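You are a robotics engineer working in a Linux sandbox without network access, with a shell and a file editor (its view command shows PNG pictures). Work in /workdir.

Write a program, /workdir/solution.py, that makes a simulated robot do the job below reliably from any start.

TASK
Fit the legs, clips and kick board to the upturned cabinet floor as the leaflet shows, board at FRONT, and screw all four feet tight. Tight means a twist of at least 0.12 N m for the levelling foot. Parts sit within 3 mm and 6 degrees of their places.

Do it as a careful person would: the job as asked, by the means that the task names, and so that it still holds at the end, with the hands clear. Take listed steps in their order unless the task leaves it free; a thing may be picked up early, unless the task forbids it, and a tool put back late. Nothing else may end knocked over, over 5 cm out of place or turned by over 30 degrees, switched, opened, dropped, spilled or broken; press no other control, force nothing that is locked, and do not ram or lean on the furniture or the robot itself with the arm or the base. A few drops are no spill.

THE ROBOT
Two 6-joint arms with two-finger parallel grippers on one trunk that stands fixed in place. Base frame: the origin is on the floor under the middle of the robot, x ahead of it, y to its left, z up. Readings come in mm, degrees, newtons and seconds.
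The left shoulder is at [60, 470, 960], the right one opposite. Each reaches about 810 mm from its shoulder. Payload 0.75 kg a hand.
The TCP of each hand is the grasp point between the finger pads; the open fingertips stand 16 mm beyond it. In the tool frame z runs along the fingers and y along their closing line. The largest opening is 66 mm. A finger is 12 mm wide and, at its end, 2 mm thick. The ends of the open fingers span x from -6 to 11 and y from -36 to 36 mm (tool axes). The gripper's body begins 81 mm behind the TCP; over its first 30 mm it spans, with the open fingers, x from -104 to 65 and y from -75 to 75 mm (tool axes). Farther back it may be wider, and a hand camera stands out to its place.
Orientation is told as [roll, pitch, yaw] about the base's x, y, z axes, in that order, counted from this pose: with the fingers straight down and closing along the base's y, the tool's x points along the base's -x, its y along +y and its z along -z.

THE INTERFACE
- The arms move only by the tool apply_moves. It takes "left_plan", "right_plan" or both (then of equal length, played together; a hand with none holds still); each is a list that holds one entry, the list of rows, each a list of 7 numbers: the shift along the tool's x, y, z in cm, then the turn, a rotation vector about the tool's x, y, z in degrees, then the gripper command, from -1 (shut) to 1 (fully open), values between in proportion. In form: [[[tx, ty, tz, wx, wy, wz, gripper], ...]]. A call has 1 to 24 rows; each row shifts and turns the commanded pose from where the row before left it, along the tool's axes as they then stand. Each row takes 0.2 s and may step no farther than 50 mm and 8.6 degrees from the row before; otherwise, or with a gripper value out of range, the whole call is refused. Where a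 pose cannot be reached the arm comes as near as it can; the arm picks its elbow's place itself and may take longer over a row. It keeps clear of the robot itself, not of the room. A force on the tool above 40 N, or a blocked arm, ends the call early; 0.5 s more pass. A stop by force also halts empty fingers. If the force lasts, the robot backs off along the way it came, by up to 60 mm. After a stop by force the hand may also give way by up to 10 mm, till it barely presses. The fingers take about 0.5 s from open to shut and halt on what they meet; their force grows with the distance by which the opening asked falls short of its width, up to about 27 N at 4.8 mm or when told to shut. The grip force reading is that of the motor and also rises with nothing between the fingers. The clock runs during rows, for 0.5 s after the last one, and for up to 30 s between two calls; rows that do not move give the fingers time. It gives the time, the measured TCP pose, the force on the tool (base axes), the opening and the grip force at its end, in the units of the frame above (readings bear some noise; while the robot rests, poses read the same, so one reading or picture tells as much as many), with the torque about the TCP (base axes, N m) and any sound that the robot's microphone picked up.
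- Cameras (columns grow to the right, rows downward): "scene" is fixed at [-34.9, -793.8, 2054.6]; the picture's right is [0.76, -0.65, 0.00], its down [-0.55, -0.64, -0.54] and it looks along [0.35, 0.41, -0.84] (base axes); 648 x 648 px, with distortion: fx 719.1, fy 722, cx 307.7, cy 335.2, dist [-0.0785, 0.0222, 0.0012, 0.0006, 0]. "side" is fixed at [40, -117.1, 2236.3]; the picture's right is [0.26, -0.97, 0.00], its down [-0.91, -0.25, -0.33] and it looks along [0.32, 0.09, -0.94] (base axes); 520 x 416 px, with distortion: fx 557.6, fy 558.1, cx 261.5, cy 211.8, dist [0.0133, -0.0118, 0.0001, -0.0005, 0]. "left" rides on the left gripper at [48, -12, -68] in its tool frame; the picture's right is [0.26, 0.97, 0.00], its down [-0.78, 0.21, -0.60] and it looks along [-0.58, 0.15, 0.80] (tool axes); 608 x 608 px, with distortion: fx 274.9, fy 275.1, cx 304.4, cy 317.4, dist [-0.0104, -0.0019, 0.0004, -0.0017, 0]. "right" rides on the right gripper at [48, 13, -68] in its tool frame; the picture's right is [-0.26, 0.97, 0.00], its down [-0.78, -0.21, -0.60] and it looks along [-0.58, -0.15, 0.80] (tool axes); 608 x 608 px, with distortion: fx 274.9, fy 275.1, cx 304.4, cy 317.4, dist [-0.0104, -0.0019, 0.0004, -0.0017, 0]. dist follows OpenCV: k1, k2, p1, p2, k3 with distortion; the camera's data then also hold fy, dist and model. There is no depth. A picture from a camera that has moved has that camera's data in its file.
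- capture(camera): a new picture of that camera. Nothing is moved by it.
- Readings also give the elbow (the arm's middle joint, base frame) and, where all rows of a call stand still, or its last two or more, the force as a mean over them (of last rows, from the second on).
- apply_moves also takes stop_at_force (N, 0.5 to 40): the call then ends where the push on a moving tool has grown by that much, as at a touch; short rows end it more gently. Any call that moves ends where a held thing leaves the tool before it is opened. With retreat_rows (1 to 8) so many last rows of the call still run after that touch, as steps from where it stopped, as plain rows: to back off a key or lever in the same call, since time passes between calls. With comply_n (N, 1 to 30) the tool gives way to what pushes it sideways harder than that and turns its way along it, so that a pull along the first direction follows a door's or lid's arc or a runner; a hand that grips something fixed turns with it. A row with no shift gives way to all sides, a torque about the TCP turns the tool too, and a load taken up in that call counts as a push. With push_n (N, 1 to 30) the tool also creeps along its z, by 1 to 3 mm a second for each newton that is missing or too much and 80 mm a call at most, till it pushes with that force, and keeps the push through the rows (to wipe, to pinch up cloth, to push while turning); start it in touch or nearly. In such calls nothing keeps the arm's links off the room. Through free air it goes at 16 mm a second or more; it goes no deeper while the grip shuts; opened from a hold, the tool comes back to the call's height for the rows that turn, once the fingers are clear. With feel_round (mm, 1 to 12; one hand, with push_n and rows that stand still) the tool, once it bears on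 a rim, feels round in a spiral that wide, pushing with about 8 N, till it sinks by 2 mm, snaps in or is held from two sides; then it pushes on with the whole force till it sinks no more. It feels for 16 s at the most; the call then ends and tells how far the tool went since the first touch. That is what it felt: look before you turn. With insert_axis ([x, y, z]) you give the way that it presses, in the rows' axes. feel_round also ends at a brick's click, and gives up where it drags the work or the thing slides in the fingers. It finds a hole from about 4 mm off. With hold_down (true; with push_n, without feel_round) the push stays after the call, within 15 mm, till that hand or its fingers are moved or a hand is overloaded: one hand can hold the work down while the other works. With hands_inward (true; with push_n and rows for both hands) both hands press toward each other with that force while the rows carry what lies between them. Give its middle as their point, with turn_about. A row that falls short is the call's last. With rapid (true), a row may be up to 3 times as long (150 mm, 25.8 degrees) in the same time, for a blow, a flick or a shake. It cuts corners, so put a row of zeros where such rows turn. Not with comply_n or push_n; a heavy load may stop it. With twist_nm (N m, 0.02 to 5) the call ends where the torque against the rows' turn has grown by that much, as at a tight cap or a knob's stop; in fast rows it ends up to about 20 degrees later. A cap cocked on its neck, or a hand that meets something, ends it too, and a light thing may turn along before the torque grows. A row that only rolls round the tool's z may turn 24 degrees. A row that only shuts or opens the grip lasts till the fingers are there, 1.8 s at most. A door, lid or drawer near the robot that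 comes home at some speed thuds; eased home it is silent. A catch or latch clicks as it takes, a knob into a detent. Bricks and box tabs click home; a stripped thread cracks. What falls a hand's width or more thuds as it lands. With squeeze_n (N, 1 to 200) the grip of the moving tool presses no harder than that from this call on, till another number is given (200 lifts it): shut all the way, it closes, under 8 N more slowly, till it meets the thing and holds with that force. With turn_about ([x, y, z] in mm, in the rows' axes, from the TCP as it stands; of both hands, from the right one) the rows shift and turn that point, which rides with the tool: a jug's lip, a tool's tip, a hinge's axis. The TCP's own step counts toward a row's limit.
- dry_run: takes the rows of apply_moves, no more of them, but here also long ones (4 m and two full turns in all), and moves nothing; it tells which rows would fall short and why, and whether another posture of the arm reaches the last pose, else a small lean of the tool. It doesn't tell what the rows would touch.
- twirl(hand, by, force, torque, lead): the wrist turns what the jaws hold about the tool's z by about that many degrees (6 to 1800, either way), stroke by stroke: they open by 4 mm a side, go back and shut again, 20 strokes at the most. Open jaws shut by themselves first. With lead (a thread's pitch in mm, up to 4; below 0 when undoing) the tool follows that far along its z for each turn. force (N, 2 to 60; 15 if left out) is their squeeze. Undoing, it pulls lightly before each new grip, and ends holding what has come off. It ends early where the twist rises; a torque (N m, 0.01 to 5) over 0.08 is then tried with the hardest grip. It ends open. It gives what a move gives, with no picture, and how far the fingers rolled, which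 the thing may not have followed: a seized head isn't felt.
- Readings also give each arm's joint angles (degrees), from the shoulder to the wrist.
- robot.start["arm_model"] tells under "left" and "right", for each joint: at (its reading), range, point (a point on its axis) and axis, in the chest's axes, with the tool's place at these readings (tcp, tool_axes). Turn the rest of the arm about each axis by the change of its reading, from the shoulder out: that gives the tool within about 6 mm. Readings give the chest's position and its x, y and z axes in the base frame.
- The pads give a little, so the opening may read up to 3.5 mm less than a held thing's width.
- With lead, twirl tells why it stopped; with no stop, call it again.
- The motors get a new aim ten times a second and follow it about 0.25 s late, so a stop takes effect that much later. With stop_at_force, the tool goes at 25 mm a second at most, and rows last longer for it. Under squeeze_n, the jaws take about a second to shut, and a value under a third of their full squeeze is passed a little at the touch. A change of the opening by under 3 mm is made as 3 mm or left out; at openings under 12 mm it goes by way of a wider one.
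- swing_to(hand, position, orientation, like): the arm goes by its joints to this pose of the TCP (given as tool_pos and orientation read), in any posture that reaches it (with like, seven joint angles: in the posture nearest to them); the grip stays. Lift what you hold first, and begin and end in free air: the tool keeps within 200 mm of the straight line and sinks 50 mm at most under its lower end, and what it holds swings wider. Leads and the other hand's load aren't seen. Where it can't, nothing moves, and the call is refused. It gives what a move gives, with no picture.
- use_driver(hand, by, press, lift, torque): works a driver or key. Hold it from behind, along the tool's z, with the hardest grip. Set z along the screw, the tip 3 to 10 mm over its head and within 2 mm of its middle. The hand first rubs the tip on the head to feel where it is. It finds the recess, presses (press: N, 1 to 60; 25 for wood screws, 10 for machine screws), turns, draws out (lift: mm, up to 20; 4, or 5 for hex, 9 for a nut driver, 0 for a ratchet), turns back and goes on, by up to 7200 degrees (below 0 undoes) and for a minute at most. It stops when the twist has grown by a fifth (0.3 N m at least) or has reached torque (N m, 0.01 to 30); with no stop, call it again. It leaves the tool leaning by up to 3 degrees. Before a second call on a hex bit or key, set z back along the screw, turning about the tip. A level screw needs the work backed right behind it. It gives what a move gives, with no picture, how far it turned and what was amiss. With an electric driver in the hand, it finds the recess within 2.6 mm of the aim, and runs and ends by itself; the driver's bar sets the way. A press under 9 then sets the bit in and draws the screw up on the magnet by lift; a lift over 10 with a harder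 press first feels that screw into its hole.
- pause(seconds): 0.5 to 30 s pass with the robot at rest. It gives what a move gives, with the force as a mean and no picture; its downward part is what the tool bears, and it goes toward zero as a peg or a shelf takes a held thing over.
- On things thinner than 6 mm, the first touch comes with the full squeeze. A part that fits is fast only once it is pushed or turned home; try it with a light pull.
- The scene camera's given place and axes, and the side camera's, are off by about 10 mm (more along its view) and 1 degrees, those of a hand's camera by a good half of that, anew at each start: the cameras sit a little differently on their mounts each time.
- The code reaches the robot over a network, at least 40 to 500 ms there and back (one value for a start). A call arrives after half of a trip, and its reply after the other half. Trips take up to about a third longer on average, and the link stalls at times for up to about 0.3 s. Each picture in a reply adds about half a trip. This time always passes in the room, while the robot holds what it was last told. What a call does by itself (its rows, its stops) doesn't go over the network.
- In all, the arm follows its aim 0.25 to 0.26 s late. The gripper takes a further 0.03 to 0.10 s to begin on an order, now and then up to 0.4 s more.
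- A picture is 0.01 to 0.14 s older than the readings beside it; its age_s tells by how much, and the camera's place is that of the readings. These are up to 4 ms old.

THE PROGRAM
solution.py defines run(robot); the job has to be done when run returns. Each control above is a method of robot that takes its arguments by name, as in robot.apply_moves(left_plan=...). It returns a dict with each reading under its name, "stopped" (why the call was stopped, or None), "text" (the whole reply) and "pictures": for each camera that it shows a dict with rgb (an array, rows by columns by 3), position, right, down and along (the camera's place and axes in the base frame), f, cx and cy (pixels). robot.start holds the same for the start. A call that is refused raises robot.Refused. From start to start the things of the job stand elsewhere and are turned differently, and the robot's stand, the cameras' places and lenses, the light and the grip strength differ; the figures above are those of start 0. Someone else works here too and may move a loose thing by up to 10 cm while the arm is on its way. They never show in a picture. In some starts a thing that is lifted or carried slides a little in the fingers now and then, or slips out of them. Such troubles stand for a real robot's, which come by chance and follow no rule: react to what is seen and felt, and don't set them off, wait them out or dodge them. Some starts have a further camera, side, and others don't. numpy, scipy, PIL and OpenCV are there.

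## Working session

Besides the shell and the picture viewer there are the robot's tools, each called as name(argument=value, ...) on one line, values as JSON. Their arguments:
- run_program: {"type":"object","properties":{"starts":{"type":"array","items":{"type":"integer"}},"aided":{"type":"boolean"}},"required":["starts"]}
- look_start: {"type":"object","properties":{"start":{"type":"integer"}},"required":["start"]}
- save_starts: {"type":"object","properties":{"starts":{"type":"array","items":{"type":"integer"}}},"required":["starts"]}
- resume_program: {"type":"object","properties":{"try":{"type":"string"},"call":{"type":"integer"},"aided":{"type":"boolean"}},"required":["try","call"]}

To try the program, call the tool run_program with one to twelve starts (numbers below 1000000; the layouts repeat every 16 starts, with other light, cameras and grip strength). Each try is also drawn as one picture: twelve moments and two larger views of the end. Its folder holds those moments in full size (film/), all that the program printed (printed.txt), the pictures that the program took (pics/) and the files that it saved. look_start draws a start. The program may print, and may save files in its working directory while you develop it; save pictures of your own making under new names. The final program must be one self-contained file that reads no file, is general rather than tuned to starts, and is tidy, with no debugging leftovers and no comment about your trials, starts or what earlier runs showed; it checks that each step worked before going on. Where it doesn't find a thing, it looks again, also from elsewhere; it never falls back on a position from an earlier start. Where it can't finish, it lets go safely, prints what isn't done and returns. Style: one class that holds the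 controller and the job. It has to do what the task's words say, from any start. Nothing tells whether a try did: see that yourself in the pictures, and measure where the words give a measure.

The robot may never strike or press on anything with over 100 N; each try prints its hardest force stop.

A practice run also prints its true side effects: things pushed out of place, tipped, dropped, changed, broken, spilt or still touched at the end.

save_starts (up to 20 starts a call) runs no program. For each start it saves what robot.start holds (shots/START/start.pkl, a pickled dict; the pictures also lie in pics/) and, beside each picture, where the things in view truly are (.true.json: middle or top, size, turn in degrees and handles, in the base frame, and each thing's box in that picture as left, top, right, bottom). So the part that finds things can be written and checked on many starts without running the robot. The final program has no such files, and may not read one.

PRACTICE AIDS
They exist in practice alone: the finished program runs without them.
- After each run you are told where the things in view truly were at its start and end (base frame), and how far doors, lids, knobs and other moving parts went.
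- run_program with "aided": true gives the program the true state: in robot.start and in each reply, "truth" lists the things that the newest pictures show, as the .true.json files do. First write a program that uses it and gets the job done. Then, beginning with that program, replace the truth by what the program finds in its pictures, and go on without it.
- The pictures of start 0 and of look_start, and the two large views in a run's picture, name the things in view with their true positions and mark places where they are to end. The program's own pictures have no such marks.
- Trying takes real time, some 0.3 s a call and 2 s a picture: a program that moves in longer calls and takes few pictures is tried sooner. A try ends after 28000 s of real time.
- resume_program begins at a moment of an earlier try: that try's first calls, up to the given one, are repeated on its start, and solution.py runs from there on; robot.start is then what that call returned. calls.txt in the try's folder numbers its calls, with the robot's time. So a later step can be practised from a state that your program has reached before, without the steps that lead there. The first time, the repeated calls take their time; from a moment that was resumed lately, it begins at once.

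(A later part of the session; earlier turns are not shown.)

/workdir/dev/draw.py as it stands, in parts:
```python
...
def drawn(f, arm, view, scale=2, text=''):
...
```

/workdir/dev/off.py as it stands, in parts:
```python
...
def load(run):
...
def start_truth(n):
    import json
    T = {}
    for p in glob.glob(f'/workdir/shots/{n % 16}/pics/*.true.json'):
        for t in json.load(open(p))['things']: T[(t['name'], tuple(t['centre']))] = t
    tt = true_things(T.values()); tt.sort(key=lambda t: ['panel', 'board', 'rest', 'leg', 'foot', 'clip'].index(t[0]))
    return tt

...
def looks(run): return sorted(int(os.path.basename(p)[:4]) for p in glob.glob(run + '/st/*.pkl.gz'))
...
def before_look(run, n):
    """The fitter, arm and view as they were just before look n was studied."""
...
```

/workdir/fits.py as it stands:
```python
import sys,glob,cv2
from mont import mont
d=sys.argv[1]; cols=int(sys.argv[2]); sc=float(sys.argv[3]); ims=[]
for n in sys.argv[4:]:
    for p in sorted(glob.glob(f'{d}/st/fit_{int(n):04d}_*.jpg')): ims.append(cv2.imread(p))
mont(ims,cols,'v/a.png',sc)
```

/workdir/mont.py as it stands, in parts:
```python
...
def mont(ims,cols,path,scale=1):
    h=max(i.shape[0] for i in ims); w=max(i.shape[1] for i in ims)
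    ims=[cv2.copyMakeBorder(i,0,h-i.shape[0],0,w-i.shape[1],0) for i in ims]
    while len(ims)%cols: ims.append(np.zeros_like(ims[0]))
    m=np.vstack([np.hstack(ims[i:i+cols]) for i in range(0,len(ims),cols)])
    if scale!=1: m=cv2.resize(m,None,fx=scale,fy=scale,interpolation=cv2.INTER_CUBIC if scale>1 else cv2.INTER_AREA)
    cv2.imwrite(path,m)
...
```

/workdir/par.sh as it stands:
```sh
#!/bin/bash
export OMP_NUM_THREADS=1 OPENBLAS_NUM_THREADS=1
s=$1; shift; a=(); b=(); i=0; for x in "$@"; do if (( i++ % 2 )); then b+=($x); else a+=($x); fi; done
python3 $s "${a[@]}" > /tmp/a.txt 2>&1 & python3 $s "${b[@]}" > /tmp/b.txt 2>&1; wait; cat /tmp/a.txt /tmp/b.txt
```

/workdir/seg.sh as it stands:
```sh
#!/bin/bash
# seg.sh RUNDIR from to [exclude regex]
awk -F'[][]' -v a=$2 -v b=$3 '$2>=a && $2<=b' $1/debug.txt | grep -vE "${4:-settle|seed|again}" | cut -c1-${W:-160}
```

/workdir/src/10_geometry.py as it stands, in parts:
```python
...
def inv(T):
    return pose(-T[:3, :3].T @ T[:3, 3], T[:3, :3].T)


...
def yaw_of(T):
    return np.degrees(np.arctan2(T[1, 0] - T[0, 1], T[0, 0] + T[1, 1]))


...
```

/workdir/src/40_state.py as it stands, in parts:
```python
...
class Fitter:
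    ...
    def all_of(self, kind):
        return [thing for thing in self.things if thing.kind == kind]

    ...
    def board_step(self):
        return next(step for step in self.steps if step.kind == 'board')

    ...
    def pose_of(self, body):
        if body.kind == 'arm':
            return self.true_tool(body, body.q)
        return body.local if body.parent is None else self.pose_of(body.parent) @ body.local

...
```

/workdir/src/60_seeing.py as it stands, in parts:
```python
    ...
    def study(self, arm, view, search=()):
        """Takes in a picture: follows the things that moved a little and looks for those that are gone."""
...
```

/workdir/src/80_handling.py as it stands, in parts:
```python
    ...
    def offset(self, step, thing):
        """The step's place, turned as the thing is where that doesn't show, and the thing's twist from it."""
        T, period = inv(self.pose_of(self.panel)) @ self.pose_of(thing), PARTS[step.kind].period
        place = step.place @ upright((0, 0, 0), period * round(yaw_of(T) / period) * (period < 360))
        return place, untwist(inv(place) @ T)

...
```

```bash
cd /workdir; time ./par.sh dev/s12.py runs/036_start1024 runs/033_start1005 runs/033_start1006 runs/033_start1011 runs/036_start1019 runs/036_start1022 | sed -E 's/ old .*//' | awk '{print $1,$2,"true",$4,$5,"est",$8,$9,$13,$14,$15}'
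```

```text
036_start1024 304 true 4.1 -46.5 est -1.0 -4.8 -0.4 0.60/122 0.35/160
036_start1024 329 true 1.2 -50.8 est -0.5 -48.2 179.7 0.65/116 0.89/128
036_start1024 364 true 2.1 10.2 est 0.5 11.3 179.5 0.96/105 0.99/107
036_start1024 400 true 2.4 0.2 est 1.0 0.7 -179.9 0.94/113 0.85/123
036_start1024 877 true 2.4 0.2 est 0.9 0.1 -179.9 0.72/157 0.94/105
033_start1006 362 true -0.4 -1.0 est -0.2 -1.5 0.3 0.79/234 0.86/188
033_start1006 389 true -1.4 0.1 est -0.3 -1.5 0.0 0.74/200 0.92/192
033_start1006 428 true 0.7 -13.2 est 1.7 -12.9 0.6 0.89/175 0.66/249
033_start1006 471 true -0.6 -3.0 est -0.0 -3.5 -0.0 0.76/177 0.85/124
033_start1006 1009 true 0.7 -2.4 est 1.0 -3.7 -0.2 0.86/234 0.73/102
033_start1006 1032 true -1.2 -0.2 est -0.5 -1.3 -0.0 0.79/232 0.83/120
036_start1019 292 true -2.3 -2.3 est -0.8 -1.4 -0.2 0.90/166 0.79/132
036_start1019 740 true -1.2 -1.7 est -0.6 -1.7 -0.3 0.97/156 0.85/125
036_start1019 761 true -1.1 0.2 est -0.0 0.1 -0.4 0.96/159 0.97/120
033_start1005 383 true 0.8 -6.4 est -0.3 -6.7 -179.7 0.99/102 0.87/176
033_start1005 406 true -0.4 -2.6 est -0.6 -3.1 179.4 1.00/100 0.86/181
033_start1005 444 true -1.1 0.1 est 0.1 -0.7 -0.0 0.97/151 0.96/126
033_start1005 853 true -0.1 1.1 est 0.7 -0.9 0.3 0.94/151 0.98/126
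033_start1011 314 true -2.1 -1.6 est -1.0 -1.7 -0.0 0.98/160 0.92/168
033_start1011 862 true -2.1 -1.9 est -0.3 -2.2 0.0 0.95/158 0.93/160
033_start1011 889 true 0.0 2.0 est 0.7 1.4 0.0 0.93/166 0.94/146
033_start1011 915 true -0.0 0.1 est 0.9 -0.7 -0.2 0.96/156 0.87/159
036_start1022 314 true 0.6 -0.4 est 2.3 -1.3 -0.0 0.92/251 0.92/108
036_start1022 340 true -1.4 -1.2 est -0.4 -2.2 -0.1 0.96/169 0.85/226
036_start1022 366 true -2.4 -0.2 est -1.0 -1.3 0.0 0.94/183 0.82/231
036_start1022 885 true -0.3 0.5 est 0.6 -0.2 -0.4 0.99/152 0.96/101
real	2m2.642s
user	3m13.449s
sys	0m1.001s
```

```bash
cd /workdir; cat > /tmp/p.py <<'EOF'
exec(open('/workdir/dev/off.py').read())
VERBOSE=True
run='runs/033_start1005'; ims=[]
for n0,n1 in ((383,386),(406,409)):
  f=None
  for n in (n0,min(k for k in looks(run) if k>n0)):
    g,arm,view=before_look(run,n)
    if f is None: f=g
    arm=f.arms[arm.side=='right']; b=f.board_step.thing
    print(n,'before',f.offset(f.board_step,b)[1].round(1))
    f.study(arm,view,view.search); print(n,'after',f.offset(f.board_step,b)[1].round(1),b.share,b.points)
    ims.append(drawn(f,arm,view,1.5,str(n))[:800])
mont(ims,2,'v/a.png',0.75)
EOF
python3 /tmp/p.py | grep -v "again \(clip\|leg\|foot\|rest\)"
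```

```text
383 before [-1.2  0.3 -1.4  0.2  0.1  0.1]
    again board -13.4 11.0 22.4 0.74
    again board 21.15 22.4 15.4 0.75
    again board 14.1 22.4 39.4 0.98
383 after [  -0.4   -5.8   -0.1    0.     0.1 -179.8] 0.9900990099009901 101
386 before [  -0.4   -5.8   -0.1    0.     0.1 -179.8]
    again board -17.6 47.4 -55.4 0.11
386 after [  -0.3   -6.7    0.2    0.     0.1 -179.7] 0.8693181818181818 176
406 before [-1.5 -1.5 -5.3 -0.4  0.3 -0.1]
    again board -13.8 23.6 -31.8 0.42
    again board 20.7 23.6 17.6 0.72
    again board 13.8 23.6 40.0 1.0
406 after [ -3.8   0.9  -3.6   1.3  -1.6 179. ] 1.0 100
409 before [ -3.8   0.9  -3.6   1.3  -1.6 179. ]
    again board -18.1 41.2 -88.4 0.07
409 after [ -0.6  -3.1   0.4  -0.5   0.1 179.4] 0.856353591160221 181
```

View /workdir/v/a.png

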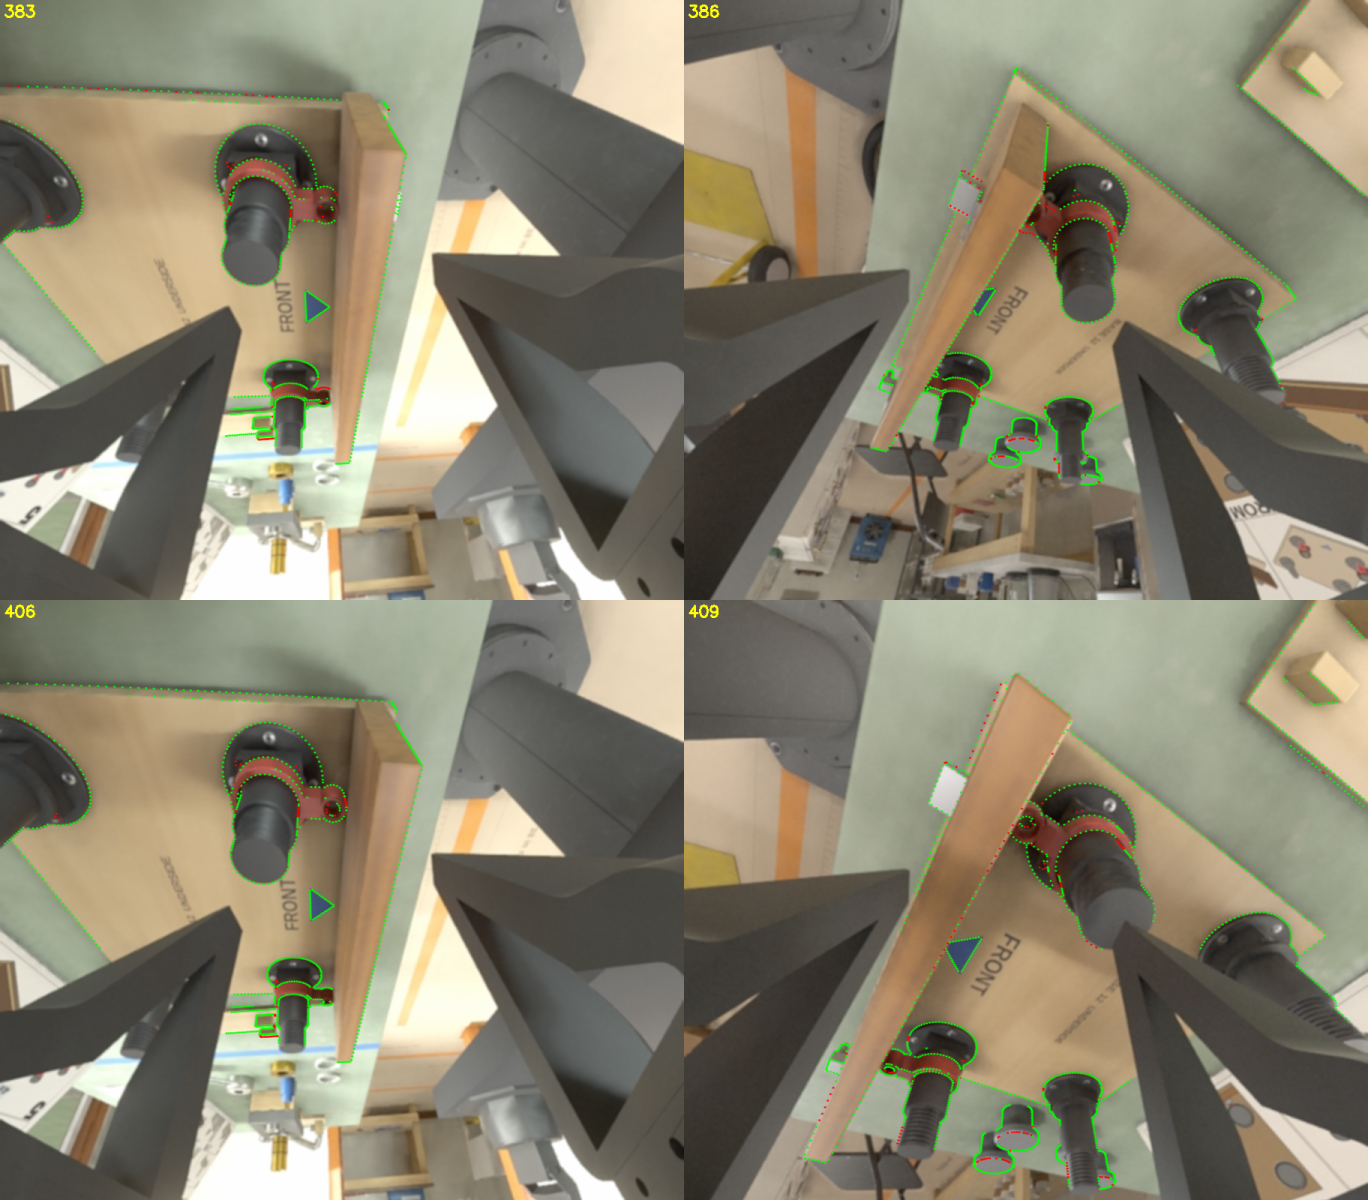

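```bash
cd /workdir; cat > /tmp/p.py <<'EOF'
exec(open('/workdir/dev/off.py').read())
run=sys.argv[1]; last=None
for n in looks(run):
    if n>int(sys.argv[2]): break
    d=pickle.load(gzip.open(f'{run}/st/{n:04d}.pkl.gz'))[0]; f=Fitter.__new__(Fitter); f.__dict__.update(d)
    for b in f.all_of('board'):
        T=f.pose_of(b); s=(round(b.share,2),b.points)
        if s!=last and b.points: print('before',n,T[:2,3].round(0),round(yaw_of(T)),b.votes.round(1),s,round(b.trust,2),b.doubt)
        last=s
EOF
python3 /tmp/p.py runs/033_start1005 360 | head -70
```

```text
before 9 [566. 224.] 91 [-2.  0.] (np.float64(0.82), 83) 0.82 0
before 11 [563. 226.] -89 [  0. -15.] (np.float64(0.93), 88) 0.86 0
before 13 [563. 226.] -88 [  0. -15.] (np.float64(0.71), 135) 0.8 0
before 18 [563. 225.] -88 [  0. -15.] (np.float64(0.88), 287) 0.83 0
before 20 [563. 225.] -88 [  0. -15.] (np.float64(0.94), 121) 0.88 0
before 26 [564. 226.] -87 [  0. -15.] (np.float64(1.0), 20) 0.89 0
before 39 [564. 226.] -87 [  0. -15.] (np.float64(0.94), 129) 0.91 0
before 45 [564. 226.] -87 [  0. -15.] (np.float64(0.88), 81) 0.9 0
before 48 [564. 226.] -87 [  0. -15.] (np.float64(0.91), 163) 0.9 0
before 61 [564. 226.] -87 [  0. -15.] (np.float64(0.92), 79) 0.91 0
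before 90 [564. 226.] -87 [  0. -15.] (np.float64(0.94), 69) 0.92 0
before 189 [564. 226.] -87 [  0. -15.] (np.float64(1.0), 43) 0.94 0
before 193 [564. 226.] -87 [  0. -15.] (np.float64(1.0), 21) 0.94 0
before 211 [564. 226.] -87 [  0. -15.] (np.float64(1.0), 39) 0.96 0
before 216 [564. 227.] -87 [  0. -15.] (np.float64(1.0), 37) 0.96 0
before 220 [564. 226.] -87 [  0. -15.] (np.float64(0.82), 114) 0.91 0
before 222 [564. 226.] -87 [  0. -15.] (np.float64(0.87), 67) 0.89 0
before 232 [564. 226.] -87 [  0. -15.] (np.float64(0.95), 43) 0.91 0
before 234 [564. 226.] -87 [  0. -15.] (np.float64(0.8), 150) 0.86 0
before 262 [564. 226.] -87 [  0. -15.] (np.float64(0.88), 41) 0.87 0
before 267 [564. 226.] -87 [  0. -15.] (np.float64(0.99), 89) 0.92 0
before 272 [564. 226.] -87 [  0. -15.] (np.float64(0.97), 76) 0.94 0
before 275 [564. 226.] -87 [  0. -15.] (np.float64(0.97), 69) 0.95 0
before 302 [564. 226.] -87 [  0. -15.] (np.float64(1.0), 70) 0.97 0
before 309 [564. 226.] -87 [  0. -15.] (np.float64(0.93), 55) 0.96 0
before 311 [565. 226.] -87 [  0. -15.] (np.float64(0.9), 69) 0.94 0
before 313 [565. 226.] -87 [  0. -15.] (np.float64(0.74), 121) 0.86 0
before 320 [565. 227.] -87 [  0. -15.] (np.float64(0.84), 111) 0.85 0
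before 328 [565. 227.] -87 [  0. -15.] (np.float64(0.92), 75) 0.88 0
before 332 [564. 227.] -87 [  0. -15.] (np.float64(0.88), 56) 0.88 0
before 337 [556. 227.] -87 [ 0.  -8.4] (np.float64(0.89), 35) 0.88 0
before 346 [555. 226.] -87 [ 0.  -8.4] (np.float64(0.83), 23) 0.87 0
before 348 [556. 226.] 93 [ 0. -4.] (np.float64(0.73), 71) 0.82 0
before 352 [556. 226.] 93 [  0. -15.] (np.float64(0.84), 51) 0.83 0
before 359 [555. 226.] 93 [  0. -15.] (np.float64(0.95), 37) 0.85 0
```

```bash
cd /workdir; W=170 ./seg.sh runs/033_start1005 332 352 'settle|seed|true|in hand' | head -30; python3 fits.py runs/033_start1005 3 0.55 332 335 337 342 346 348 352
```

```text
[332]     again board 6.75 1.8 10.6 0.89
[332]   look 332 left 5.7s pa0:0.97/254 bo1:0.89/35 re2:0.91/126 cl3:0.77/118 le6:0.85/80 le8:0.69/39 fo10:0.98/61 fo11:0.78/65 fo12:0.74/27
[332]    approach [-0.06  0.01  0.13 -0.04 -0.   -0.08] 11.6
[337]   look 337 left 1.1s pa0:1.00/169 re2:0.99/74 cl3:0.89/99 le6:0.87/60 le8:0.62/39 fo10:0.96/46 fo11:0.79/70 fo12:0.81/31
[339]    width 39.6 32.9
[339] CHECKPOINT held_front_left_clip call 339 time 725.9
[340]    pressed [0.72 0.47 0.08] [-9.4, 11.0, 8.7]
[344]   look 344 left 2.5s pa0:0.97/250 bo1:0.83/23 re2:0.88/143 cl3:0.80/111 le5:1.00/39 le6:0.79/77 le8:0.63/35 fo9:0.76/21 fo10:1.00/53
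[344]    offset front left clip [-0.36 -0.24  0.41 -0.74 -0.59 -0.18] 0.8 111
[344] CHECKPOINT front_left_clip call 344 time 732.3
[344] plan front board [555.26 226.31 757.95] left 10.19 tilt 5.0 z 77.74 None
[346]     again board -1 -2.8 9.6 0.73
[346]   look 346 left 2.1s pa0:0.90/71 bo1:0.73/71 re2:0.88/137
[346]    approach [  0.11   0.6    0.     0.     0.   179.89] 40.0
[346] plan front board [555.87 226.23 757.96] left 1.5 tilt 15.0 z 78.78 None
[348]   look 348 left 1.6s pa0:0.93/104 bo1:0.84/51 re2:0.85/126 le5:0.79/29
[348]    approach [-0.01 -0.05 -0.   -0.    0.01 -0.04] 40.0
[352]   look 352 left 0.5s pa0:1.00/59 bo1:0.95/37 re2:0.71/76
```

View /workdir/v/a.png

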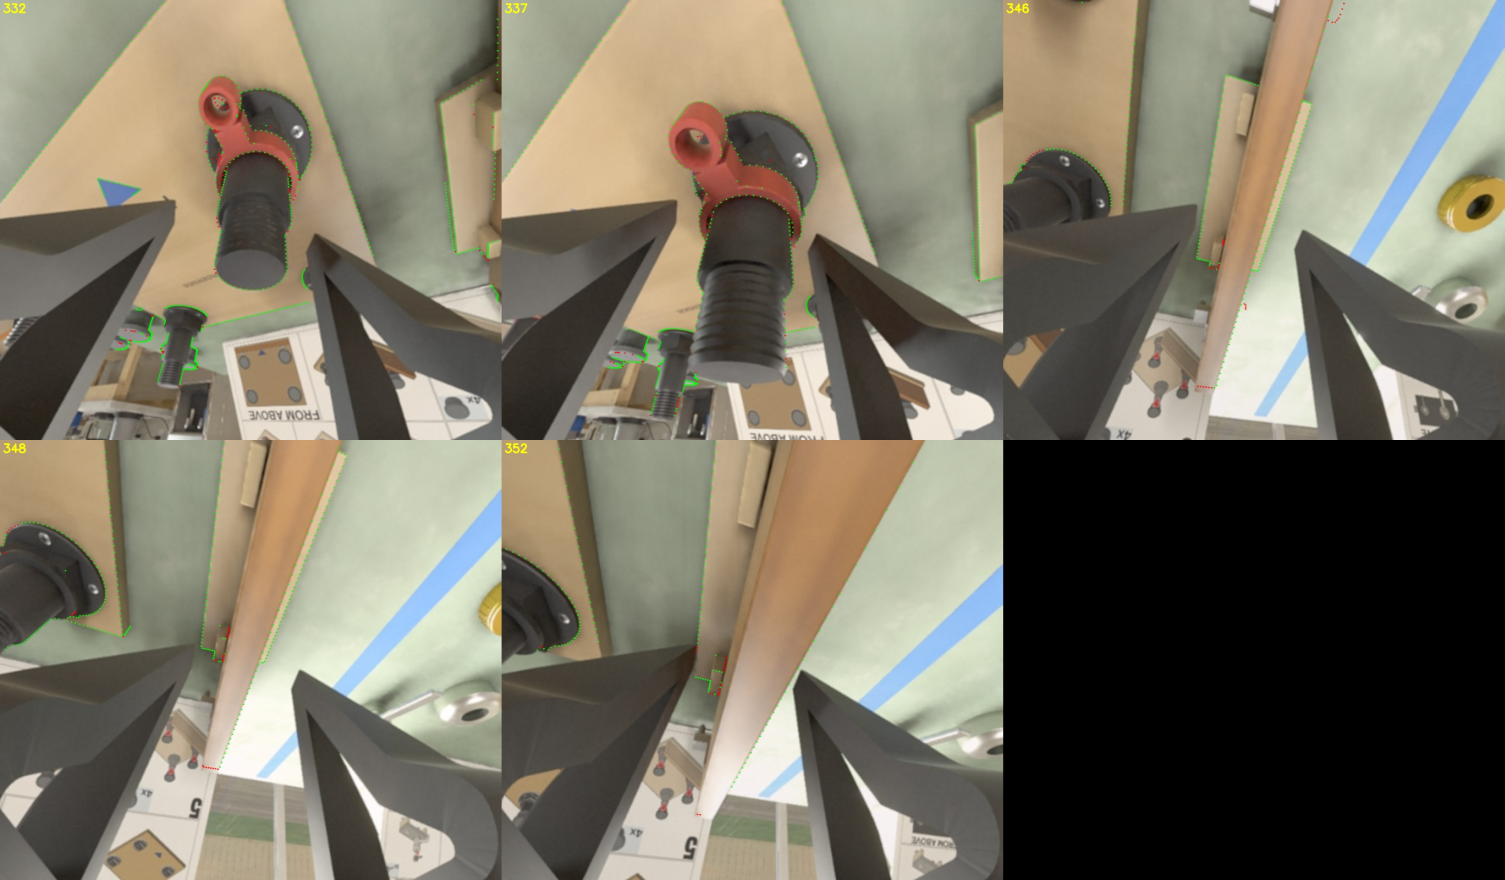

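```bash
cd /workdir; cat > dev/s19.py <<'EOF'
"""accepted moves of the board before it is first grasped, and how far they moved it"""
exec(open('/workdir/dev/off.py').read())
for run in sys.argv[1:]:
    try: lines=open(run+'/debug.txt').read().split('\n')
    except FileNotFoundError: continue
    if any('resumed' in l for l in lines): continue
    hit=None; ns=looks(run)
    for l in lines:
        if 'held front board' in l or 'held_front_board' in l or 'bo' in l and 'H:' in l.split('bo')[-1][:4]: break
        if 'again board' in l:
            g,a,b,s=map(float,l.split()[-4:])
            if s>0.55 and b>a+g: hit=(g,a,b,s)
        elif '  look' in l and hit:
            n=int(l.split()[2]); m=min(k for k in ns if k>n); Ts=[]
            for k in (n,m):
                f=Fitter.__new__(Fitter); f.__dict__.update(pickle.load(gzip.open(f'{run}/st/{k:04d}.pkl.gz'))[0])
                Ts+=[inv(f.pose_of(f.panel))@f.pose_of(f.all_of('board')[0])] if f.all_of('panel') and f.all_of('board') else []
            tt=start_truth(int(run.split('start')[1])); B=inv([T for k,T,_ in tt if k=='panel'][0])@[T for k,T,_ in tt if k=='board'][0]
            print(run[5:],n,hit,[w for w in l.split() if w.startswith('bo')],*[(inv(B)@T)[:2,3].round(0).tolist()+[round(yaw_of(inv(B)@T))] for T in Ts]); hit=None
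EOF
./par.sh dev/s19.py runs/02[3-7]_start* runs/03[36]_start* | grep -v 1024
```

```text
023_start64 162 (7.65, -2.6, 6.0, 0.71) ['bo1:0.71/51'] [0.0, -0.0, 0] [1.0, 3.0, 1]
024_start66 9 (-1.0, -27.0, 4.6, 0.69) ['bo1:0.69/58'] [-1.0, 12.0, 180] [-0.0, 10.0, 0]
Traceback (most recent call last):
  File "/workdir/dev/s19.py", line 14, in <module>
    n=int(l.split()[2]); m=min(k for k in ns if k>n); Ts=[]
                           ~~~^^^^^^^^^^^^^^^^^^^^^^
ValueError: min() iterable argument is empty
023_start55 31 (13.05, 3.8, 22.8, 0.85) ['bo1:0.87/91'] [0.0, -1.0, 0] [2.0, 3.0, 7]
023_start55 45 (-1.0, -4.2, 4.6, 0.7) ['bo1:0.70/44'] [-5.0, 4.0, 4] [-3.0, 4.0, -177]
023_start55 57 (6.75, -13.8, 18.0, 1.0) ['bo1:1.00/45'] [-3.0, 4.0, -177] [1.0, -2.0, -180]
023_start55 156 (-1.0, -39.0, 6.8, 0.73) ['bo1:0.73/52'] [0.0, -3.0, -179] [0.0, -3.0, 1]
023_start57 144 (6.75, 2.0, 12.4, 0.93) ['bo1:0.93/42'] [-3.0, 2.0, -1] [1.0, 6.0, 2]
023_start59 139 (6.75, -3.0, 5.0, 0.83) ['bo3:0.83/29'] [2.0, 2.0, -1] [3.0, 6.0, 1]
023_start63 223 (15.9, 5.6, 32.6, 0.91) ['bo1:0.91/104'] [-0.0, 1.0, 1] [-1.0, -0.0, 1]
025_start84 309 (-1.0, 4.6, 17.4, 0.98) ['bo1:0.98/46'] [1.0, 2.0, 0] [1.0, 2.0, -180]
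025_start84 323 (-1.0, 6.2, 25.8, 0.88) ['bo1:0.88/93'] [1.0, 2.0, -180] [1.0, 2.0, 0]
027_start111 261 (10.2, 3.2, 22.4, 0.94) ['bo1:0.94/66'] [-1.0, 0.0, 1] [-2.0, -1.0, 1]
027_start113 9 (-1.0, 4.0, 32.0, 0.96) ['bo1:0.96/91'] [-0.0, 3.0, 180] [-0.0, 1.0, -1]
033_start1005 9 (-1.0, 3.2, 27.2, 0.93) ['bo1:0.93/88'] [2.0, 4.0, 179] [1.0, 4.0, -1]
033_start1005 332 (6.75, 1.8, 10.6, 0.89) ['bo1:0.89/35'] [1.0, 2.0, 0] [1.0, -7.0, 0]
033_start1005 346 (-1.0, -2.8, 9.6, 0.73) ['bo1:0.73/71'] [1.0, -7.0, 0] [1.0, -7.0, -180]
036_start1006 9 (7.35, -2.8, 23.4, 0.98) ['bo1:0.98/62'] [7.0, 5.0, -4] [-4.0, 5.0, 0]
036_start1006 11 (8.7, 8.4, 17.4, 0.89) ['bo1:0.91/56'] [-4.0, 5.0, 0] [-0.0, 3.0, -1]
036_start1019 11 (10.05, 4.4, 17.4, 0.83) ['bo1:0.83/76'] [2.0, 3.0, 0] [2.0, 4.0, -1]
036_start1021 250 (14.85, 17.4, 37.6, 0.98) ['bo1:0.98/81'] [1.0, 2.0, 0] [1.0, 4.0, 0]
036_start1023 250 (17.85, 5.8, 27.8, 0.85) ['bo1:0.85/117'] [-1.0, -0.0, 1] [-1.0, -0.0, 0]
036_start1026 11 (13.5, 5.0, 21.0, 0.83) ['bo1:0.83/90'] [-2.0, 0.0, 0] [-0.0, 2.0, -1]
```

```bash
cd /workdir && ls && wc -l src/*
```

```text
__pycache__
an1.py
an2.py
ba2.pkl
build.sh
calib.pkl
cams007.pkl
dev
ed.py
final.sh
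fits.py
geo.pkl
mont.py
mv.py
offs.sh
par.sh
pics
resume.txt
runs
seg.sh
shots
solution.py
solution_026.py
solution_028.py
src
src_bak1
src_bak_015
src_bak_018
src_bak_020
src_bak_023
src_bak_024
src_bak_025
src_bak_026
src_bak_028
src_bak_033
src_bak_036
start0
sum.sh
summ.py
tr.py
v
why.sh
   168 src/10_geometry.py
   289 src/20_shapes.py
   224 src/30_pictures.py
    96 src/32_seeds.py
    23 src/35_routes.py
   240 src/40_state.py
   188 src/50_motion.py
   295 src/60_seeing.py
   175 src/70_planning.py
   456 src/80_handling.py
  2154 total
```

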